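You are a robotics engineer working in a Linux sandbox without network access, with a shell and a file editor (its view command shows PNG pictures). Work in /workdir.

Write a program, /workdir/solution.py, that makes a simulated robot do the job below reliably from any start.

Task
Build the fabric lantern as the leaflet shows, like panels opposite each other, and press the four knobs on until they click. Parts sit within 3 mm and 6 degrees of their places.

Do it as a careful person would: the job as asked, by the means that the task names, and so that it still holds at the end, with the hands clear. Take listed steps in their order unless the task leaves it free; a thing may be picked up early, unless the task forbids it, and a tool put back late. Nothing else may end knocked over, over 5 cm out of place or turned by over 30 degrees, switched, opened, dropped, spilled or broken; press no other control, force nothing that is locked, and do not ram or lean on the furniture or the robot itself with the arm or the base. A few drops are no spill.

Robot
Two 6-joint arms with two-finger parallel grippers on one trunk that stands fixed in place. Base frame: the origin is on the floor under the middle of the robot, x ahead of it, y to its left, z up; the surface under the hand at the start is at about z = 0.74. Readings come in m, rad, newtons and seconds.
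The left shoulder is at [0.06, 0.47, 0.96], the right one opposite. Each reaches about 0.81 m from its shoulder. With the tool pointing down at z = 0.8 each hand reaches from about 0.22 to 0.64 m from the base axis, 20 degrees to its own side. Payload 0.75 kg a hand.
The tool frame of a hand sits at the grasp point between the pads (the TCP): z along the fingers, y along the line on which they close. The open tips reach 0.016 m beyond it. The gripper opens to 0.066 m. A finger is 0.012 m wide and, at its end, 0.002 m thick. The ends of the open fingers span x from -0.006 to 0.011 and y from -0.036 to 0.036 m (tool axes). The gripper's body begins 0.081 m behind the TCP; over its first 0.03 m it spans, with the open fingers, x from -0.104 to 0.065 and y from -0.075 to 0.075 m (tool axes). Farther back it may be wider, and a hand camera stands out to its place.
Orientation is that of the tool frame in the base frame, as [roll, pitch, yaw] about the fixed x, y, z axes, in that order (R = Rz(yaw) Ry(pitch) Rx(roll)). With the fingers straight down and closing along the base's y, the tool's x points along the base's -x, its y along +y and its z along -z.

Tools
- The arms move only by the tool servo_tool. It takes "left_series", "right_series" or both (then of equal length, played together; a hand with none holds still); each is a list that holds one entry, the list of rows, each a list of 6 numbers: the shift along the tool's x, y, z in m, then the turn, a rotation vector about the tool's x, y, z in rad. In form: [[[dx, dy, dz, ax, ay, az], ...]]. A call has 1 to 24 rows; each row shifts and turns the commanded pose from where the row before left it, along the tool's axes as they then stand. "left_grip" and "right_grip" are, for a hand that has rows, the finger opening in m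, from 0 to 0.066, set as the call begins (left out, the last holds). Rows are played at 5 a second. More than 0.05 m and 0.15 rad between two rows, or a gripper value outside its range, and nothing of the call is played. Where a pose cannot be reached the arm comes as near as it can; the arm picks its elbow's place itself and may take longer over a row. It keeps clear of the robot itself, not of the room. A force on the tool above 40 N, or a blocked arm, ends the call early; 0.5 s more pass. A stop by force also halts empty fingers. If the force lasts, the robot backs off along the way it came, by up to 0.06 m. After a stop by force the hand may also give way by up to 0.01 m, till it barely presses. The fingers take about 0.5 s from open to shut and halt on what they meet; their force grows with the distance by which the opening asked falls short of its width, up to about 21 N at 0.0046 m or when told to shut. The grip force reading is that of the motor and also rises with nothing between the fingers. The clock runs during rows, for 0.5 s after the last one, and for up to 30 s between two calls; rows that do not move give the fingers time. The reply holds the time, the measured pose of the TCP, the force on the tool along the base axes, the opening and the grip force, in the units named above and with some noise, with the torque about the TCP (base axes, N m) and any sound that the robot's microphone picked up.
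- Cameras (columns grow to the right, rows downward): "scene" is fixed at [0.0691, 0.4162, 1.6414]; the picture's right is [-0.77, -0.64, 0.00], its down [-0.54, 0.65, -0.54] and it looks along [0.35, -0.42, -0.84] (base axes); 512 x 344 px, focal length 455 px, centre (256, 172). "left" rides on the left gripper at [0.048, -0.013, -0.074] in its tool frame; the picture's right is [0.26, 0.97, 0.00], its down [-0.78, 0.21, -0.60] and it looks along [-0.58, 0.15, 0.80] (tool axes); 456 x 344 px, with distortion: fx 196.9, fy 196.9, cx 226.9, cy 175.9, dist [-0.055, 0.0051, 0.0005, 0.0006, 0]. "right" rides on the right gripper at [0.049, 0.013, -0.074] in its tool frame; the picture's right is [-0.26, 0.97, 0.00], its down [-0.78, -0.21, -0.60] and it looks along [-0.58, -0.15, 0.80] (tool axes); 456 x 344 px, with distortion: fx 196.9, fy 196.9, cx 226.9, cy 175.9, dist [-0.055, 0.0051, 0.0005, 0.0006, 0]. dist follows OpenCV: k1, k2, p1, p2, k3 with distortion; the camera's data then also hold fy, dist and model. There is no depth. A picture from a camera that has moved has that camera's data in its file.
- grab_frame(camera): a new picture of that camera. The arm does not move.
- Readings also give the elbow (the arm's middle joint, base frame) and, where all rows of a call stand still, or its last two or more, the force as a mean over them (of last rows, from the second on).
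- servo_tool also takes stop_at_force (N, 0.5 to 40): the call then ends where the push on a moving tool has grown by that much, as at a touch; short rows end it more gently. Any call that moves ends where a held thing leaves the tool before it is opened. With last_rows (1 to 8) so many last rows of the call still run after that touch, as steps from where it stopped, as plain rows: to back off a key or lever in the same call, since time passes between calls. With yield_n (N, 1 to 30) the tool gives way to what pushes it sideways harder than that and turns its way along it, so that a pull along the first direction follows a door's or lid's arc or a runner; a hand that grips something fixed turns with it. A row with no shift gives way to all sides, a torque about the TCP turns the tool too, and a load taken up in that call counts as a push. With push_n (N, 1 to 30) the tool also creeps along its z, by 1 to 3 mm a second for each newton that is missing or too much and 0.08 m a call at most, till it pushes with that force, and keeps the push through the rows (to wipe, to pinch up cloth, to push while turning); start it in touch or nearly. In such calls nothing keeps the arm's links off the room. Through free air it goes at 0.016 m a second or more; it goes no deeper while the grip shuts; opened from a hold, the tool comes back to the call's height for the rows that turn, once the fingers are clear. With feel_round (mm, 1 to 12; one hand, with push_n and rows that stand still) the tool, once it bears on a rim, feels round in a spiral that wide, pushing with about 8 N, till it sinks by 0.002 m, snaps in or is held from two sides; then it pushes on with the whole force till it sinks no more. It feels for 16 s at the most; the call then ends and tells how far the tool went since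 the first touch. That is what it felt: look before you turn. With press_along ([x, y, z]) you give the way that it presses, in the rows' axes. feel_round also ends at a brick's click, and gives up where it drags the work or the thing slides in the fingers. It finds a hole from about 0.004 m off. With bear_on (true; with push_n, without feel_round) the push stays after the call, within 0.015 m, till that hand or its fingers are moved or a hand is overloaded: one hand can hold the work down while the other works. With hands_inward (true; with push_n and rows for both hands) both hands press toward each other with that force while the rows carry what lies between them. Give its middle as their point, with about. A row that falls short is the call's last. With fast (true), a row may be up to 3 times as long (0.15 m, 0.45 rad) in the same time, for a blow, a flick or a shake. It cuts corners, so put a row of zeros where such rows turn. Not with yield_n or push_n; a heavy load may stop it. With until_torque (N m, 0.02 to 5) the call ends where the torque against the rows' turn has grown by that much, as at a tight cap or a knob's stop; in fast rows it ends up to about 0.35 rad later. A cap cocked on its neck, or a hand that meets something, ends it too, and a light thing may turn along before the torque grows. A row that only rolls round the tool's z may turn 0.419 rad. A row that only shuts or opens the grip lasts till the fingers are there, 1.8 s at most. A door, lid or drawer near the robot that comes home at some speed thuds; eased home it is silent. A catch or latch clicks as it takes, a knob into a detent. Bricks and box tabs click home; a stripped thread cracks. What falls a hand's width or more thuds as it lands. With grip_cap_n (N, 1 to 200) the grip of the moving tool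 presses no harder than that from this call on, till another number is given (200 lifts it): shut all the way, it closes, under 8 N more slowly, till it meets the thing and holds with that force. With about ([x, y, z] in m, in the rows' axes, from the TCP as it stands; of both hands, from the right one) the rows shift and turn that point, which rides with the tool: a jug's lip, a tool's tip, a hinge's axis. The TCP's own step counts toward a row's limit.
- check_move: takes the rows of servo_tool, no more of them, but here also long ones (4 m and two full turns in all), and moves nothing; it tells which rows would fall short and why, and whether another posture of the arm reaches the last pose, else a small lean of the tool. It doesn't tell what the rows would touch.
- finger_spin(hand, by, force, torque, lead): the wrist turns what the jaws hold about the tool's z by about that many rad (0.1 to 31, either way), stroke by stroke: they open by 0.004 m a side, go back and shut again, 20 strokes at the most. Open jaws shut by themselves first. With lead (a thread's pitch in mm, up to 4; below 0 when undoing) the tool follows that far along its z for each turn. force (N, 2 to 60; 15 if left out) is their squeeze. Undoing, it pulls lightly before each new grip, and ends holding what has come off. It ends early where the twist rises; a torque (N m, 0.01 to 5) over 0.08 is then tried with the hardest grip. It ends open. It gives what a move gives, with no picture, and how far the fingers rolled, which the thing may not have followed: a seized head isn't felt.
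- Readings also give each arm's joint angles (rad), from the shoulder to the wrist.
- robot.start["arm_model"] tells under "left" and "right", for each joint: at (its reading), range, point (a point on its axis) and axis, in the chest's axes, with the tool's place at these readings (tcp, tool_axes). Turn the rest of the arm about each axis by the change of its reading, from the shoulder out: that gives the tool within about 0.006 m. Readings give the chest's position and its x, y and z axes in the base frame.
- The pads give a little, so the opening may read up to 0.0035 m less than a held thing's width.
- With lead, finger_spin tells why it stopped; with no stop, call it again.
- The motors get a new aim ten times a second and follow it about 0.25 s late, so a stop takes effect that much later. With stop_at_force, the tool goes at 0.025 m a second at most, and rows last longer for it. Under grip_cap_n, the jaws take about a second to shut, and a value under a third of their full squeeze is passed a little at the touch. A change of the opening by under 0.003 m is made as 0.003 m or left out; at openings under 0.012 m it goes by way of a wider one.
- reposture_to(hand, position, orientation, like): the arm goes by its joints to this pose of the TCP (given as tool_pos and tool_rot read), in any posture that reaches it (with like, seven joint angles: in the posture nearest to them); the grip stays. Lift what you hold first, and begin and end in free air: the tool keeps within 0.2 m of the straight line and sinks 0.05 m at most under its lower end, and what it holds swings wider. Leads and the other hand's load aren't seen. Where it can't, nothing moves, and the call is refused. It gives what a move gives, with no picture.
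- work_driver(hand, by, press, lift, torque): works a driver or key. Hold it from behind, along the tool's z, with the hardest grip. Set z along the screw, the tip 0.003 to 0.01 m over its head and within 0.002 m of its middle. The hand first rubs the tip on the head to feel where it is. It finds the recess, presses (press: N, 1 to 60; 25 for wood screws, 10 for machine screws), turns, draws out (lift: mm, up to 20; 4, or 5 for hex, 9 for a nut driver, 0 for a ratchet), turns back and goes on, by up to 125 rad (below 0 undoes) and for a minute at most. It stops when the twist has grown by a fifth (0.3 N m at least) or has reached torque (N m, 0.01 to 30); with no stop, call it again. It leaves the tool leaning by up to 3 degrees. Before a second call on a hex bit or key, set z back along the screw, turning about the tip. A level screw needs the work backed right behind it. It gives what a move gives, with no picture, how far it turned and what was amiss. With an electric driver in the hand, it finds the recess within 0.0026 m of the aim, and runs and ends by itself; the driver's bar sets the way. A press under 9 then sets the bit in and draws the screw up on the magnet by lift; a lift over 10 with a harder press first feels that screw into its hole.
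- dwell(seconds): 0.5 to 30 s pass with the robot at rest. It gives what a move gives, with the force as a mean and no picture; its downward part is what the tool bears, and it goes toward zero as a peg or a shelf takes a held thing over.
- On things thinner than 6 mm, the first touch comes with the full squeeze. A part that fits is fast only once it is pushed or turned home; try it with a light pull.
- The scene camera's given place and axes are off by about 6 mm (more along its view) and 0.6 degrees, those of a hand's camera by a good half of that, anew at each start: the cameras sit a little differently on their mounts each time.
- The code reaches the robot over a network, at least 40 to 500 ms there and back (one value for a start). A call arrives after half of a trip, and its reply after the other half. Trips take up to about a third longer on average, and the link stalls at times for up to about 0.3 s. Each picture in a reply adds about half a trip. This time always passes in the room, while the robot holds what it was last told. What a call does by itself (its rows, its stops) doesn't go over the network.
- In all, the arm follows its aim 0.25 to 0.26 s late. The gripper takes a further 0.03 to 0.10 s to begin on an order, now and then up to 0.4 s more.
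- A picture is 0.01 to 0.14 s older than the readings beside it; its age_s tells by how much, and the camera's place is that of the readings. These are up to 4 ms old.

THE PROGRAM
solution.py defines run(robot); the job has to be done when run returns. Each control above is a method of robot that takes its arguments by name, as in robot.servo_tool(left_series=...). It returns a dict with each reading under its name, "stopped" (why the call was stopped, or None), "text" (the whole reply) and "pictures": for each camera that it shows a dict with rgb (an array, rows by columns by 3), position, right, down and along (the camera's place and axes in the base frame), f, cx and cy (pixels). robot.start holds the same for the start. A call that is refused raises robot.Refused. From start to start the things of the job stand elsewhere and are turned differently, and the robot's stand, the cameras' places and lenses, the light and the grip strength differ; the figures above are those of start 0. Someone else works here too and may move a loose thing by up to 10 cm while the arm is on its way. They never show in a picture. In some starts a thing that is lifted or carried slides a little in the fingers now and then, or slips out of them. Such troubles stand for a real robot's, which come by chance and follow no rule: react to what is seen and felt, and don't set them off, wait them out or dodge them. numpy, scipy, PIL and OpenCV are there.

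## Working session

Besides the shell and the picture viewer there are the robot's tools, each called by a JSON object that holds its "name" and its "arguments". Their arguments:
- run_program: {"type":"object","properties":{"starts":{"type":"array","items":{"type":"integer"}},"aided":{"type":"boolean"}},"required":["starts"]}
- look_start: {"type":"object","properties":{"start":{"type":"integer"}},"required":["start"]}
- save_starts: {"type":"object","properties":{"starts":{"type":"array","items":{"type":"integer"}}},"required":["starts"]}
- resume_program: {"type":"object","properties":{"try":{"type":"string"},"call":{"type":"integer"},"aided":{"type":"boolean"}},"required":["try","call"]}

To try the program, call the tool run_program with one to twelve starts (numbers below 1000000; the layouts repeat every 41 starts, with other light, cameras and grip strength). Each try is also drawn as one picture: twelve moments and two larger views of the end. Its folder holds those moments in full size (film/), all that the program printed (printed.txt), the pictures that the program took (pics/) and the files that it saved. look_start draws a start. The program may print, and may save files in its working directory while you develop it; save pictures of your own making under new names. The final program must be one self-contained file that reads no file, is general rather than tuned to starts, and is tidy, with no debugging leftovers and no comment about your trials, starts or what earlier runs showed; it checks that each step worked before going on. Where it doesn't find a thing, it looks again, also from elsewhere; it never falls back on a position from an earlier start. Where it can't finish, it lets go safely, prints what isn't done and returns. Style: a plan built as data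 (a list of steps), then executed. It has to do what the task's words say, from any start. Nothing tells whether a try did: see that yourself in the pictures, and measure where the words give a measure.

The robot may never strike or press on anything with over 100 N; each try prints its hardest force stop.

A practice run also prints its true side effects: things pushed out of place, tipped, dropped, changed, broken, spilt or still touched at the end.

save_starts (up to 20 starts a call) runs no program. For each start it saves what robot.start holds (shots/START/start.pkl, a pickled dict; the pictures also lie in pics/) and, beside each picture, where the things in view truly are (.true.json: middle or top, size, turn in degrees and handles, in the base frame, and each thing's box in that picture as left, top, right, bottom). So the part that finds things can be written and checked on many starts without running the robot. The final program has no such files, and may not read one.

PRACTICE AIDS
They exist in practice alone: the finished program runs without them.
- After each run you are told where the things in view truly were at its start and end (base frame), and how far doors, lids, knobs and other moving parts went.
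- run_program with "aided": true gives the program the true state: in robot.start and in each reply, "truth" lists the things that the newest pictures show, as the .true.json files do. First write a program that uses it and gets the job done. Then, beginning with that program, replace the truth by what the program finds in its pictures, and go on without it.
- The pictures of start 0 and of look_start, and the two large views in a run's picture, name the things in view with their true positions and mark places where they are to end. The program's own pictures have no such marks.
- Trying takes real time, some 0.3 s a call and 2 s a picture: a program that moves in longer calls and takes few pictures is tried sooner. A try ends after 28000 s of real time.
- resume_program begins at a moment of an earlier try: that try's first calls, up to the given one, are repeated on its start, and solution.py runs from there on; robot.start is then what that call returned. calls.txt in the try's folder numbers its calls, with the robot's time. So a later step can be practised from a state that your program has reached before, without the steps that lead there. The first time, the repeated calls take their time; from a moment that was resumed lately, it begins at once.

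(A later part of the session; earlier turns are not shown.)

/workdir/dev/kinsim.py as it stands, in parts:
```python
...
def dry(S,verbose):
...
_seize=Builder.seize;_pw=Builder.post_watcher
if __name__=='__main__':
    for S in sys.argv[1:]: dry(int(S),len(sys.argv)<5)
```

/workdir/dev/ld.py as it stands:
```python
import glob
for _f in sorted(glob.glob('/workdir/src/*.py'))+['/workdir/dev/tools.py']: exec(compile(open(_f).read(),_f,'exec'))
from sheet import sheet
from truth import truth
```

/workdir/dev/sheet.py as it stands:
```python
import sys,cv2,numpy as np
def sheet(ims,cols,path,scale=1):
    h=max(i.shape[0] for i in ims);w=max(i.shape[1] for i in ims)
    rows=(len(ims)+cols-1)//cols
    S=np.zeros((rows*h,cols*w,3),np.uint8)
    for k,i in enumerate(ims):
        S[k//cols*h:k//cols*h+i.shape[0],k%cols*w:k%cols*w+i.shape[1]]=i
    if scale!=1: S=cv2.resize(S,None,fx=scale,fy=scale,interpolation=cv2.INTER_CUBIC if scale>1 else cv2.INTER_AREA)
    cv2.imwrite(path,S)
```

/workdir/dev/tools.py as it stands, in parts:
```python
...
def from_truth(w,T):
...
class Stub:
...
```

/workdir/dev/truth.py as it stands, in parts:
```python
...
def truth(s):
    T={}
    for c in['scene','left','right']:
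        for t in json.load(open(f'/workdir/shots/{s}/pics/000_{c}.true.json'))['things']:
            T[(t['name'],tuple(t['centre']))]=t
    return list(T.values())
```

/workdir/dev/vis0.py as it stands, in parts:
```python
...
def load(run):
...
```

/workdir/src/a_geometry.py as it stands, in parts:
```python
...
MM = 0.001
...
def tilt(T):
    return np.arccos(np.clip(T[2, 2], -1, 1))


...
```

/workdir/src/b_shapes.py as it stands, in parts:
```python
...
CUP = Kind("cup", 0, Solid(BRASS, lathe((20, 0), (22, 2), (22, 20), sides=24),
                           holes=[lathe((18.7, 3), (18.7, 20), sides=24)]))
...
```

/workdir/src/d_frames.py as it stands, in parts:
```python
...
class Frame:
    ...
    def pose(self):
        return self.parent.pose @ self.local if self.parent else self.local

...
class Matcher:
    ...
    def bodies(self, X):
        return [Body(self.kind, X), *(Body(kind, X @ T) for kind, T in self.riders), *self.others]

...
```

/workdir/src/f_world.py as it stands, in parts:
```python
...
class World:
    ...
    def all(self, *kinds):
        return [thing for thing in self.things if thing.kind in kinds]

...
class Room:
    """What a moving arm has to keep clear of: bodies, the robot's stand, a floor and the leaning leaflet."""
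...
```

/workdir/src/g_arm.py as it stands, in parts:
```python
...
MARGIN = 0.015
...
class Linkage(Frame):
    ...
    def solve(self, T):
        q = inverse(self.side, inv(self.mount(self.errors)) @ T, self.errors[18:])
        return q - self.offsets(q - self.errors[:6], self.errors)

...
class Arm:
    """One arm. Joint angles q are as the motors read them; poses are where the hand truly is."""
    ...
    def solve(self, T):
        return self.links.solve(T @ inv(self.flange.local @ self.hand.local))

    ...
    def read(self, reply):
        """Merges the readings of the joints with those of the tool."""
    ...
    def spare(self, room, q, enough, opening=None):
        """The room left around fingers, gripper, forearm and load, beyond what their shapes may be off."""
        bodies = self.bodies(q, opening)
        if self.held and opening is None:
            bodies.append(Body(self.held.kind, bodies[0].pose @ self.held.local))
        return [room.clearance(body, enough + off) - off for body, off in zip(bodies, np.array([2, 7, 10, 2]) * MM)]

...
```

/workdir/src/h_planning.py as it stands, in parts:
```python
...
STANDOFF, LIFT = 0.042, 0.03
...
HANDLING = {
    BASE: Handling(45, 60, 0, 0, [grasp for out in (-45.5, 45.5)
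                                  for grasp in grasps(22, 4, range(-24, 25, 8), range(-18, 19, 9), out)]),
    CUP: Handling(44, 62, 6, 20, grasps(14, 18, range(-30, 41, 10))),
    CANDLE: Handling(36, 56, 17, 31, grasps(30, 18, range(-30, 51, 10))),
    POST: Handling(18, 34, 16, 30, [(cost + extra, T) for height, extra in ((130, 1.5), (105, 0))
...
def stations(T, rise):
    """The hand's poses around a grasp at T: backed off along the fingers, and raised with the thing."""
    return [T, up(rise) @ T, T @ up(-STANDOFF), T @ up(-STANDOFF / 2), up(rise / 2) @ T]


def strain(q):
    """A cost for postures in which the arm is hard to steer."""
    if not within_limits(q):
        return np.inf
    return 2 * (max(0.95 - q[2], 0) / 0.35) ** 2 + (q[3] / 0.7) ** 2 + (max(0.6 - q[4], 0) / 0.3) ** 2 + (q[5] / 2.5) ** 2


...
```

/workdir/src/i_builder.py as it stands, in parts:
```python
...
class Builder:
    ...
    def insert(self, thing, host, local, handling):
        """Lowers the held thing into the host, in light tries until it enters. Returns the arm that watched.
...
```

```bash
cd /workdir; export OMP_NUM_THREADS=1; (python dev/kinsim.py 23 9 > /tmp/k1 2>&1 &  python dev/kinsim.py 26 > /tmp/k2 2>&1; wait); cat /tmp/k1 /tmp/k2; python - <<'E'
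import pickle,sys
sys.path.insert(0,'dev')
from truth import truth
e=pickle.load(open('dev/edges.pkl','rb'))
for s in range(41):
    T=truth(s)
    print(s,round(min(e[s]),3),end=' | ')
print()
for s in (9,23,26):
    T=truth(s)
    print(s,T if not isinstance(T,dict) else {k:v for k,v in list(T.items())[:1]})
E
cat dev/truth.py; grep -n "def from_truth" -A25 dev/tools.py
```

```text
23 28s L39 T212 can:R0/1 kno:R0/4 kno:R0/5 bas:L8/1 cup:R10/4(21,12) can:R0/1(23,20) pos:L40/5(20,36) FAIL stand post 2 in its socket: there is no way to move the post
9 4s L6 T16 bas:R0/1 FAIL set the cup into the base: there is no way to move the cup
26 15s L45 T211 kno:R0/4 bas:L8/4 cup:R0/2(27,21) can:R20/2(22,16) pos:L40/5(33,23) pos:L25/3(29,28) pos:L30/3(27,29) FAIL stand post 4 in its socket: there is no way to move the post
0 0.19 | 1 0.28 | 2 0.205 | 3 0.24 | 4 0.19 | 5 0.22 | 6 0.23 | 7 0.18 | 8 0.18 | 9 0.255 | 10 1.0 | 11 0.23 | 12 0.23 | 13 0.245 | 14 0.255 | 15 0.26 | 16 0.195 | 17 0.22 | 18 0.225 | 19 0.245 | 20 0.17 | 21 0.225 | 22 0.235 | 23 0.26 | 24 0.185 | 25 0.2 | 26 0.265 | 27 0.285 | 28 0.185 | 29 0.175 | 30 0.17 | 31 0.175 | 32 0.18 | 33 0.28 | 34 0.23 | 35 0.185 | 36 0.18 | 37 0.2 | 38 0.295 | 39 0.225 | 40 0.175 | 
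9 [{'name': 'lantern base', 'centre': [0.363, -0.075, 0.752], 'size': [0.136, 0.136, 0.024], 'yaw': 149.0, 'tilt': 0, 'foot_top_z': [0.74, 0.764], 'box': [215, 39, 318, 142]}, {'name': 'brass candle cup', 'centre': [0.228, -0.22, 0.75], 'size': [0.044, 0.044, 0.02], 'yaw': 106.0, 'tilt': 0, 'foot_top_z': [0.74, 0.76], 'box': [136, 17, 169, 52]}, {'name': 'battery candle', 'centre': [0.257, 0.106, 0.769], 'size': [0.036, 0.036, 0.059], 'yaw': 99.0, 'tilt': 0, 'foot_top_z': [0.74, 0.799], 'box': [352, -9, 390, 8]}, {'name': 'grooved post', 'centre': [0.491, 0.346, 0.835], 'size': [0.018, 0.018, 0.175], 'yaw': 177.0, 'tilt': 0, 'foot_top_z': [0.748, 0.923]}, {'name': 'red lantern panel', 'centre': [0.379, -0.251, 0.815], 'size': [0.09, 0.005, 0.139], 'yaw': -13.0, 'tilt': 3, 'foot_top_z': [0.746, 0.885], 'box': [137, 106, 179, 159]}, {'name': 'grooved post', 'centre': [0.488, 0.294, 0.835], 'size': [0.018, 0.018, 0.175], 'yaw': 87.0, 'tilt': 0, 'foot_top_z': [0.748, 0.923], 'box': [458, 109, 468, 119]}, {'name': 'cream lantern panel', 'centre': [0.37, -0.292, 0.815], 'size': [0.09, 0.005, 0.139], 'yaw': -13.0, 'tilt': 3, 'foot_top_z': [0.746, 0.885], 'box': [110, 109, 148, 168]}, {'name': 'grooved post', 'centre': [0.485, 0.242, 0.835], 'size': [0.018, 0.018, 0.175], 'yaw': 87.0, 'tilt': 0, 'foot_top_z': [0.748, 0.923], 'box': [434, 113, 462, 119]}, {'name': 'red lantern panel', 'centre': [0.359, -0.339, 0.815], 'size': [0.09, 0.005, 0.139], 'yaw': -13.0, 'tilt': 3, 'foot_top_z': [0.746, 0.885], 'box': [75, 111, 123, 182]}, {'name': 'grooved post', 'centre': [0.483, 0.19, 0.835], 'size': [0.018, 0.018, 0.175], 'yaw': 177.0, 'tilt': 0, 'foot_top_z': [0.748, 0.923]}, {'name': 'cream lantern panel', 'centre': [0.347, -0.392, 0.815], 'size': [0.09, 0.005, 0.139], 'yaw': -13.0,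 'tilt': 3, 'foot_top_z': [0.746, 0.885], 'box': [34, 112, 97, 193]}, {'name': 'lantern top frame', 'centre': [0.24, 0.237, 0.768], 'size': [0.136, 0.136, 0.056], 'yaw': 104.0, 'tilt': 0, 'foot_top_z': [0.74, 0.796], 'box': [410, -5, 463, 30]}, {'name': 'red knob', 'centre': [0.427, 0.096, 0.749], 'size': [0.022, 0.022, 0.018], 'yaw': -143.0, 'tilt': 0, 'foot_top_z': [0.74, 0.758], 'box': [350, 98, 366, 112]}, {'name': 'red knob', 'centre': [0.497, 0.067, 0.749], 'size': [0.022, 0.022, 0.018], 'yaw': 48.0, 'tilt': 0, 'foot_top_z': [0.74, 0.758]}, {'name': 'red knob', 'centre': [0.506, -0.032, 0.749], 'size': [0.022, 0.022, 0.018], 'yaw': -82.0, 'tilt': 0, 'foot_top_z': [0.74, 0.758], 'box': [288, 152, 299, 164]}, {'name': 'panel block', 'centre': [0.364, -0.319, 0.752], 'size': [0.2, 0.11, 0.024], 'yaw': -103.0, 'tilt': 0, 'foot_top_z': [0.74, 0.764], 'box': [74, 98, 194, 159]}]
23 [{'name': 'lantern base', 'centre': [0.433, 0.077, 0.752], 'size': [0.136, 0.136, 0.024], 'yaw': -67.0, 'tilt': 0, 'foot_top_z': [0.74, 0.764], 'box': [352, -9, 468, 132]}, {'name': 'brass candle cup', 'centre': [0.618, -0.235, 0.75], 'size': [0.044, 0.044, 0.02], 'yaw': 81.0, 'tilt': 0, 'foot_top_z': [0.74, 0.76], 'box': [220, 182, 241, 203]}, {'name': 'battery candle', 'centre': [0.437, -0.104, 0.769], 'size': [0.036, 0.036, 0.059], 'yaw': 113.0, 'tilt': 0, 'foot_top_z': [0.74, 0.799], 'box': [278, 84, 307, 116]}, {'name': 'grooved post', 'centre': [0.589, 0.211, 0.835], 'size': [0.018, 0.018, 0.175], 'yaw': -168.0, 'tilt': 0, 'foot_top_z': [0.748, 0.923]}, {'name': 'red lantern panel', 'centre': [0.449, -0.205, 0.815], 'size': [0.09, 0.005, 0.139], 'yaw': 23.0, 'tilt': 3, 'foot_top_z': [0.746, 0.885], 'box': [190, 93, 244, 191]}, {'name': 'grooved post', 'centre': [0.6, 0.16, 0.835], 'size':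 [0.018, 0.018, 0.175], 'yaw': 102.0, 'tilt': 0, 'foot_top_z': [0.748, 0.923]}, {'name': 'cream lantern panel', 'centre': [0.465, -0.244, 0.815], 'size': [0.09, 0.005, 0.139], 'yaw': 23.0, 'tilt': 3, 'foot_top_z': [0.746, 0.885], 'box': [166, 111, 220, 202]}, {'name': 'grooved post', 'centre': [0.611, 0.109, 0.835], 'size': [0.018, 0.018, 0.175], 'yaw': 102.0, 'tilt': 0, 'foot_top_z': [0.748, 0.923], 'box': [430, 206, 460, 233]}, {'name': 'red lantern panel', 'centre': [0.484, -0.288, 0.815], 'size': [0.09, 0.005, 0.139], 'yaw': 23.0, 'tilt': 3, 'foot_top_z': [0.746, 0.885], 'box': [145, 127, 197, 215]}, {'name': 'grooved post', 'centre': [0.622, 0.059, 0.835], 'size': [0.018, 0.018, 0.175], 'yaw': -168.0, 'tilt': 0, 'foot_top_z': [0.748, 0.923], 'box': [391, 205, 442, 260]}, {'name': 'cream lantern panel', 'centre': [0.505, -0.338, 0.815], 'size': [0.09, 0.005, 0.139], 'yaw': 23.0, 'tilt': 3, 'foot_top_z': [0.746, 0.885], 'box': [123, 141, 172, 225]}, {'name': 'lantern top frame', 'centre': [0.44, 0.284, 0.768], 'size': [0.136, 0.136, 0.056], 'yaw': 71.0, 'tilt': 0, 'foot_top_z': [0.74, 0.796]}, {'name': 'red knob', 'centre': [0.328, -0.13, 0.749], 'size': [0.022, 0.022, 0.018], 'yaw': -111.0, 'tilt': 0, 'foot_top_z': [0.74, 0.758], 'box': [256, 5, 275, 26]}, {'name': 'red knob', 'centre': [0.552, -0.109, 0.749], 'size': [0.022, 0.022, 0.018], 'yaw': -84.0, 'tilt': 0, 'foot_top_z': [0.74, 0.758], 'box': [282, 152, 295, 166]}, {'name': 'red knob', 'centre': [0.555, 0.353, 0.749], 'size': [0.022, 0.022, 0.018], 'yaw': 162.0, 'tilt': 0, 'foot_top_z': [0.74, 0.758]}, {'name': 'red knob', 'centre': [0.31, -0.026, 0.749], 'size': [0.022, 0.022, 0.018], 'yaw': -62.0, 'tilt': 0, 'foot_top_z': [0.74, 0.758]}]
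26 [{'name': 'lantern base', 'centre': [0.396, 0.037, 0.752], 'size': [0.136, 0.136, 0.024], 'yaw': -175.0, 'tilt': 0, 'foot_top_z': [0.74, 0.764], 'box': [278, 72, 358, 143]}, {'name': 'brass candle cup', 'centre': [0.387, -0.508, 0.75], 'size': [0.044, 0.044, 0.02], 'yaw': 109.0, 'tilt': 0, 'foot_top_z': [0.74, 0.76], 'box': [81, 164, 103, 183]}, {'name': 'battery candle', 'centre': [0.567, -0.08, 0.769], 'size': [0.036, 0.036, 0.059], 'yaw': 66.0, 'tilt': 0, 'foot_top_z': [0.74, 0.799], 'box': [267, 187, 283, 207]}, {'name': 'grooved post', 'centre': [0.632, 0.191, 0.835], 'size': [0.018, 0.018, 0.175], 'yaw': 177.0, 'tilt': 0, 'foot_top_z': [0.748, 0.923], 'box': [406, 229, 423, 245]}, {'name': 'red lantern panel', 'centre': [0.404, -0.178, 0.815], 'size': [0.09, 0.005, 0.139], 'yaw': -1.0, 'tilt': 3, 'foot_top_z': [0.746, 0.885], 'box': [203, 132, 226, 206]}, {'name': 'grooved post', 'centre': [0.629, 0.139, 0.835], 'size': [0.018, 0.018, 0.175], 'yaw': 87.0, 'tilt': 0, 'foot_top_z': [0.748, 0.923], 'box': [384, 225, 406, 251]}, {'name': 'cream lantern panel', 'centre': [0.403, -0.22, 0.815], 'size': [0.09, 0.005, 0.139], 'yaw': -1.0, 'tilt': 3, 'foot_top_z': [0.746, 0.885], 'box': [181, 136, 207, 209]}, {'name': 'grooved post', 'centre': [0.626, 0.087, 0.835], 'size': [0.018, 0.018, 0.175], 'yaw': 87.0, 'tilt': 0, 'foot_top_z': [0.748, 0.923]}, {'name': 'red lantern panel', 'centre': [0.402, -0.268, 0.815], 'size': [0.09, 0.005, 0.139], 'yaw': -1.0, 'tilt': 3, 'foot_top_z': [0.746, 0.885], 'box': [160, 142, 186, 214]}, {'name': 'grooved post', 'centre': [0.623, 0.035, 0.835], 'size': [0.018, 0.018, 0.175], 'yaw': 177.0, 'tilt': 0, 'foot_top_z': [0.748, 0.923]}, {'name': 'cream lantern panel', 'centre': [0.401, -0.322, 0.815], 'size': [0.09, 0.005, 0.139], 'yaw': -1.0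, 'tilt': 3, 'foot_top_z': [0.746, 0.885], 'box': [126, 147, 163, 192]}, {'name': 'lantern top frame', 'centre': [0.43, 0.304, 0.768], 'size': [0.136, 0.136, 0.056], 'yaw': -36.0, 'tilt': 0, 'foot_top_z': [0.74, 0.796], 'box': [398, 51, 468, 146]}, {'name': 'red knob', 'centre': [0.544, 0.128, 0.749], 'size': [0.022, 0.022, 0.018], 'yaw': -92.0, 'tilt': 0, 'foot_top_z': [0.74, 0.758]}, {'name': 'red knob', 'centre': [0.564, -0.134, 0.749], 'size': [0.022, 0.022, 0.018], 'yaw': -52.0, 'tilt': 0, 'foot_top_z': [0.74, 0.758], 'box': [249, 192, 257, 201]}, {'name': 'red knob', 'centre': [0.372, 0.147, 0.749], 'size': [0.022, 0.022, 0.018], 'yaw': 156.0, 'tilt': 0, 'foot_top_z': [0.74, 0.758], 'box': [369, 88, 385, 102]}, {'name': 'red knob', 'centre': [0.424, -0.079, 0.749], 'size': [0.022, 0.022, 0.018], 'yaw': 136.0, 'tilt': 0, 'foot_top_z': [0.74, 0.758], 'box': [260, 139, 270, 151]}]
import json
def truth(s):
    T={}
    for c in['scene','left','right']:
        for t in json.load(open(f'/workdir/shots/{s}/pics/000_{c}.true.json'))['things']:
            T[(t['name'],tuple(t['centre']))]=t
    return list(T.values())
6:def from_truth(w,T):
7-    N=NAMES();g=lambda *k:[t for t in T if N[t['name']] in k]
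8-    for t in g(BASE,CUP,CANDLE,TOP,KNOB):
9-        k=N[t['name']];w.add(k,None,on_table(*t['centre'][:2],np.radians(t['yaw'])),spread(.4,.1,.001,.008*(k.folds>0)))
10-    for rk,ks in((POST_RACK,(POST,)),(PANEL_RACK,(RED_PANEL,CREAM_PANEL))):
11-        ts=sorted(g(*ks),key=lambda t:-t['centre'][1]);c=np.array([t['centre'][:2] for t in ts])
12-        if len(c)<2: continue
13-        d=c[-1]-c[0];r=w.add(rk,None,on_table(*(g(rk)[0]['centre'][:2] if g(rk) else c.mean(0)),np.arctan2(d[1],d[0])),spread(1.5,.1,.001,.008))
14-        for t in ts:
15-            k=N[t['name']];P=on_table(*t['centre'][:2],np.radians(t['yaw']))@up(.024 if k is POST else .006)
16-            x=w.add(k,r,inv(r.pose)@P,spread(1,.3,.004,.02))
17-            if k is not POST: x.loosen([0,0,0,.05,0,0],P@up(.07))
18-_fit=Matcher.fit;FITS=[]
19-def fit(s,X,S,*r):
20-    m=_fit(s,X,S,*r)
21-    if m: o,f=s.last;FITS.append((s.kind,m,o,f,s.picture.project(apply(m.pose,o.points))))
22-    return m
23-Matcher.fit=fit
24-def overlay(rgb,fits,s=2,text=True):
25-    im=cv2.resize((255*(rgb[...,::-1]/255.)**.75).astype('u1'),None,fx=s,fy=s,interpolation=cv2.INTER_CUBIC)
26-    for k,m,o,f,px in fits:
27-        for u,ok,mat in zip(px,f,o.materials):
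28-            cv2.circle(im,tuple(int(round(x)) for x in((u+.5)*s-.5)),1 if s>1.9 else 0,((255,255,0) if mat==LIGHT else (0,255,0)) if ok else (255,0,255),-1)
29-        if text: cv2.putText(im,'%s %.2f'%(k.name[:5],m.quality),tuple(int(x) for x in px.mean(0)*s),0,.45,(0,255,255))
30-    return im
31-class Stub:
```

```bash
cd /workdir; export OMP_NUM_THREADS=1; cat dev/ld.py; cat > dev/k2.py <<'E'
# kinsim with a post-mortem of the failed carry
import sys
exec(open('/workdir/dev/kinsim.py').read().replace("if __name__=='__main__':","if 0:"))
_pc=plan_carry
def plan_carry(world,thing,goals,hover,slid=False,whim=0.,handling=None):
    c=_pc(world,thing,goals,hover,slid,whim,handling)
    if c is None:
        h=handling or HANDLING[thing.kind];room=Room(world,world.bodies(thing));out=[]
        for arm in world.arms:
            n=np.zeros(4,int);worst=[]
            for cost,g in h.grasps:
                ok=lambda T,r:all(strain(arm.solve(S))<np.inf for S in stations(T,r)[:3])
                sp=lambda T,r:np.min([arm.spare(room,arm.solve(S),MARGIN,h.opening*MM) for S in stations(T,r)],0)
                if not ok(thing.pose@g,LIFT): continue
                n[0]+=1;s=sp(thing.pose@g,LIFT)
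                if s.min()<0: worst.append(('s',(s*1e3).round().tolist()));continue
                n[1]+=1
                gs=[G for _,G in goals[:20] if ok(G@g,hover)]
                if not gs: worst.append(('q',round(180-np.degrees(tilt(g))),arm.solve(goals[0][1]@g).round(1).tolist()));continue
                n[2]+=1;worst.append(('g',round(180-np.degrees(tilt(g))),(sp(gs[0]@g,hover)*1e3).round().tolist()))
            out.append((arm.name[0],n[:3].tolist(),worst[-3:]))
        print(thing.kind.name,thing.pose[:2,3].round(3),goals[0][1][:2,3].round(3),out)
    return c
dry(int(sys.argv[1]),False)
E
(python dev/k2.py 23 > /tmp/k1 2>&1 &  (python dev/k2.py 26; python dev/k2.py 9) > /tmp/k2 2>&1; wait); cut -c1-330 /tmp/k1 | head -20; tail -8 /tmp/k2 | cut -c1-400
```

```text
import glob
for _f in sorted(glob.glob('/workdir/src/*.py'))+['/workdir/dev/tools.py']: exec(compile(open(_f).read(),_f,'exec'))
from sheet import sheet
from truth import truth
post [0.59 0.21] [ 0.31 -0.14] [('l', [64, 64, 0], [('q', 20, [1.2, 1.2, 0.2, 0.0, 2.1, 0.1]), ('q', 15, [1.2, 1.2, 0.2, 0.0, 2.0, 0.1]), ('q', 10, [1.2, 1.2, 0.2, 0.0, 1.9, 0.1])]), ('r', [0, 0, 0], [])]
post [0.62 0.06] [ 0.31 -0.14] [('l', [0, 0, 0], []), ('r', [0, 0, 0], [])]
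post [0.61 0.11] [ 0.4  -0.09] [('l', [21, 11, 0], [('q', 35, [1.2, 1.2, 0.2, -0.6, 1.7, 1.6]), ('q', 40, [1.2, 1.3, 0.2, -0.7, 1.7, 1.6]), ('q', 45, [1.3, 1.3, 0.2, -0.8, 1.7, 1.6])]), ('r', [0, 0, 0], [])]
post [0.62 0.06] [ 0.4  -0.09] [('l', [0, 0, 0], []), ('r', [0, 0, 0], [])]
post [0.62 0.06] [ 0.26 -0.05] [('l', [0, 0, 0], []), ('r', [0, 0, 0], [])]
post [0.62 0.06] [ 0.35 -0.  ] [('l', [0, 0, 0], []), ('r', [0, 0, 0], [])]
post [0.62 0.06] [ 0.4  -0.09] [('l', [0, 0, 0], []), ('r', [0, 0, 0], [])]
post [0.62 0.06] [ 0.26 -0.05] [('l', [0, 0, 0], []), ('r', [0, 0, 0], [])]
post [0.62 0.06] [ 0.35 -0.  ] [('l', [0, 0, 0], []), ('r', [0, 0, 0], [])]
post [0.62 0.06] [ 0.32 -0.31] [('l', [0, 0, 0], []), ('r', [0, 0, 0], [])]
post [0.62 0.06] [ 0.52 -0.48] [('l', [0, 0, 0], []), ('r', [0, 0, 0], [])]
23 30s L39 T212 can:R0/1 kno:R0/4 kno:R0/5 bas:L8/1 cup:R10/4 can:R0/1 pos:L40/5 FAIL stand post 2 in its socket: there is no way to move the post
post [0.62 0.04] [0.35 0.02] [('l', [0, 0, 0], []), ('r', [0, 0, 0], [])]
post [0.62 0.04] [ 0.57 -0.31] [('l', [0, 0, 0], []), ('r', [0, 0, 0], [])]
post [0.62 0.04] [ 0.55 -0.46] [('l', [0, 0, 0], []), ('r', [0, 0, 0], [])]
26 18s L45 T211 kno:R0/4 bas:L8/4 cup:R0/2 can:R20/2 pos:L40/5 pos:L25/3 pos:L30/3 FAIL stand post 4 in its socket: there is no way to move the post
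cup [ 0.23 -0.22] [ 0.33 -0.07] [('l', [2, 0, 0], [('s', [-24.0, -40.0, 9.0]), ('s', [-38.0, -43.0, 11.0])]), ('r', [118, 0, 0], [('s', [-27.0, -17.0, 15.0]), ('s', [-29.0, -24.0, 15.0]), ('s', [-30.0, -33.0, 15.0])])]
cup [ 0.23 -0.22] [ 0.32 -0.54] [('l', [2, 0, 0], [('s', [-24.0, -40.0, 9.0]), ('s', [-38.0, -43.0, 11.0])]), ('r', [118, 0, 0], [('s', [-27.0, -17.0, 15.0]), ('s', [-29.0, -24.0, 15.0]), ('s', [-30.0, -33.0, 15.0])])]
cup [ 0.23 -0.22] [ 0.55 -0.36] [('l', [2, 0, 0], [('s', [-24.0, -40.0, 9.0]), ('s', [-38.0, -43.0, 11.0])]), ('r', [118, 0, 0], [('s', [-27.0, -17.0, 15.0]), ('s', [-29.0, -24.0, 15.0]), ('s', [-30.0, -33.0, 15.0])])]
9 8s L6 T16 bas:R0/1 FAIL set the cup into the base: there is no way to move the cup
```

View /workdir/shots/9/pics/000_scene.png

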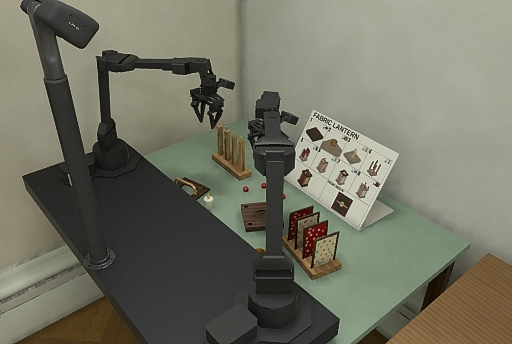

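```bash
cd /workdir; export OMP_NUM_THREADS=1; cat > /tmp/a.py <<'E'
exec(open('/workdir/dev/ld.py').read())
for a,b in((0,41),(1,42)):
    print([t['centre'] for t in truth(a) if 'base' in t['name']],[t['centre'] for t in truth(b) if 'base' in t['name']])
e=pickle.load(open('dev/edges.pkl','rb'))
for s in range(41):
    T=truth(s)
    m=min(T,key=lambda t:t['centre'][0]-t['size'][0]/2)
    P=[t['centre'] for t in T if 'grooved' in t['name']]
    far=max(min(np.hypot(p[0]-.06,p[1]-.47),np.hypot(p[0]-.06,p[1]+.47)) for p in P)
    o=max((min(np.hypot(t['centre'][0]-.06,t['centre'][1]-.47),np.hypot(t['centre'][0]-.06,t['centre'][1]+.47)),t['name'][-6:]) for t in T if 'post' not in t['name'] and 'leaf' not in t['name'] and 'block' not in t['name'])
    print(s,np.round(e[s],2),m['name'][-6:],m['centre'][:2],'far post %.2f'%far,'%.2f %s'%o)
S=9
o=pickle.load(open(f'/workdir/shots/{S}/start.pkl','rb'))
Arm.see=lambda a,d:None;Arm.take_command=lambda a:None
b=Builder(Stub(o));w=b.world;from_truth(w,truth(S));cup=w.all(CUP)[0];arm=b.arms[1]
room=Room(w,w.bodies(cup));R=[]
for c,g in HANDLING[CUP].grasps:
    T=cup.pose@g
    if all(strain(arm.solve(S))<np.inf for S in stations(T,LIFT)[:3]):
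        s=np.min([arm.spare(room,arm.solve(S),MARGIN,.062) for S in stations(T,LIFT)],0);R.append((s.min(),(s*1e3).round(),T[:3,2].round(2),T[:3,0].round(2),arm.solve(T).round(2)))
for r in sorted(R,key=lambda r:-r[0])[:4]:print(r[1:])
E
python /tmp/a.py
```

```text
[[0.305, -0.102, 0.752]] [[0.305, -0.102, 0.752]]
[[0.573, -0.004, 0.752]] [[0.573, -0.004, 0.752]]
0 [0.19 0.19 0.19]  frame [0.291, 0.261] far post 0.54 0.65 d knob
1 [0.28 0.28 0.28] le cup [0.342, -0.187] far post 0.63 0.69 n base
2 [0.25 0.2  0.2 ] d knob [0.268, -0.088] far post 0.51 0.57 candle
3 [0.24 0.24 0.39] n base [0.311, -0.286] far post 0.59 0.67 candle
4 [0.19 0.19 0.19] candle [0.241, -0.029] far post 0.55 0.63 n base
5 [0.22 0.22 0.38] d knob [0.273, 0.163] far post 0.65 0.62 n base
6 [0.28 0.23 0.23] d knob [0.281, -0.051] far post 0.63 0.68 d knob
7 [0.18 0.18 0.18] d knob [0.213, 0.17] far post 0.57 0.60 d knob
8 [0.2  0.18 0.18]  frame [0.278, 0.272] far post 0.53 0.57 le cup
9 [0.25 0.25 0.54]  frame [0.24, 0.237] far post 0.51 0.63 d knob
10 [1. 1. 1.] d knob [0.237, -0.239] far post 0.52 0.66 d knob
11 [0.23 0.23 0.23] d knob [0.266, -0.115] far post 0.58 0.64 n base
12 [0.23 0.23 0.23] d knob [0.25, -0.163] far post 0.60 0.54 n base
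13 [0.24 0.24 0.24]  frame [0.335, 0.265] far post 0.60 0.61 n base
14 [0.25 0.26 0.25] n base [0.325, -0.014] far post 0.52 0.57 d knob
15 [0.26 0.27 0.45]  frame [0.239, 0.215] far post 0.48 0.56 d knob
16 [0.19 0.19 0.19] d knob [0.224, 0.115] far post 0.56 0.69 candle
17 [0.22 0.22 0.22] d knob [0.277, 0.26] far post 0.60 0.63 candle
18 [0.22 0.22 0.22] le cup [0.26, -0.152] far post 0.51 0.59 n base
19 [0.24 0.25 0.25] le cup [0.285, -0.274] far post 0.61 0.65 d knob
20 [0.17 0.17 0.17] d knob [0.22, 0.078] far post 0.57 0.57 n base
21 [0.22 0.22 0.23] le cup [0.262, -0.335] far post 0.70 0.61 d knob
22 [0.23 0.23 0.23] d knob [0.266, 0.243] far post 0.63 0.70 le cup
23 [0.26 0.26 0.53] d knob [0.31, -0.026] far post 0.70 0.61 d knob
24 [0.18 0.18 0.19] le cup [0.221, -0.122] far post 0.57 0.60 n base
25 [0.2 0.2 0.2] d knob [0.231, -0.117] far post 0.60 0.66 d knob
26 [0.26 0.34 0.29] n base [0.396, 0.037] far post 0.71 0.64 candle
27 [0.3  0.28 0.28]  frame [0.396, 0.177] far post 0.61 0.65 n base
28 [0.18 0.18 0.46] le cup [0.254, -0.099] far post 0.56 0.61 d knob
29 [0.17 0.17 0.18] d knob [0.233, 0.149] far post 0.57 0.63 n base
30 [0.17 0.17 0.17] le cup [0.233, -0.283] far post 0.60 0.55 candle
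31 [0.17 0.18 0.18] d knob [0.216, 0.001] far post 0.59 0.58 d knob
32 [0.18 0.18 0.18] d knob [0.247, 0.023] far post 0.53 0.60 n base
33 [0.28 0.28 0.28] d knob [0.319, -0.05] far post 0.62 0.68 n base
34 [0.23 0.23 0.23] candle [0.225, 0.006] far post 0.58 0.62 d knob
35 [0.18 0.19 0.19] candle [0.223, -0.191] far post 0.56 0.61 d knob
36 [0.18 1.   0.33]  frame [0.309, 0.285] far post 0.50 0.58 n base
37 [0.32 0.21 0.2 ] candle [0.242, -0.154] far post 0.50 0.64 d knob
38 [0.29 0.29 0.29] le cup [0.335, 0.023] far post 0.65 0.67 n base
39 [0.3  0.23 0.22] d knob [0.274, 0.089] far post 0.61 0.64 le cup
40 [0.31 0.17 0.17] le cup [0.244, -0.095] far post 0.54 0.67 d knob
(array([ 8., -2., 15.]), array([-0.17, -0.02, -0.98]), array([ 0.98,  0.1 , -0.17]), array([ 0.9 ,  0.37,  2.21,  0.19,  0.7 , -2.51]))
(array([ 7., -5., 15.]), array([-0.31, -0.15, -0.94]), array([ 0.84,  0.41, -0.34]), array([ 0.88,  0.47,  2.05,  0.18,  0.95, -2.84]))
(array([ 4., -7., 15.]), array([-0.17,  0.04, -0.98]), array([ 0.96, -0.24, -0.17]), array([ 0.88,  0.35,  2.25,  0.26,  0.64, -2.24]))
(array([ 7., -7., 15.]), array([-0.34, -0.04, -0.94]), array([ 0.93,  0.1 , -0.34]), array([ 0.82,  0.45,  2.1 ,  0.3 ,  0.88, -2.64]))
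```

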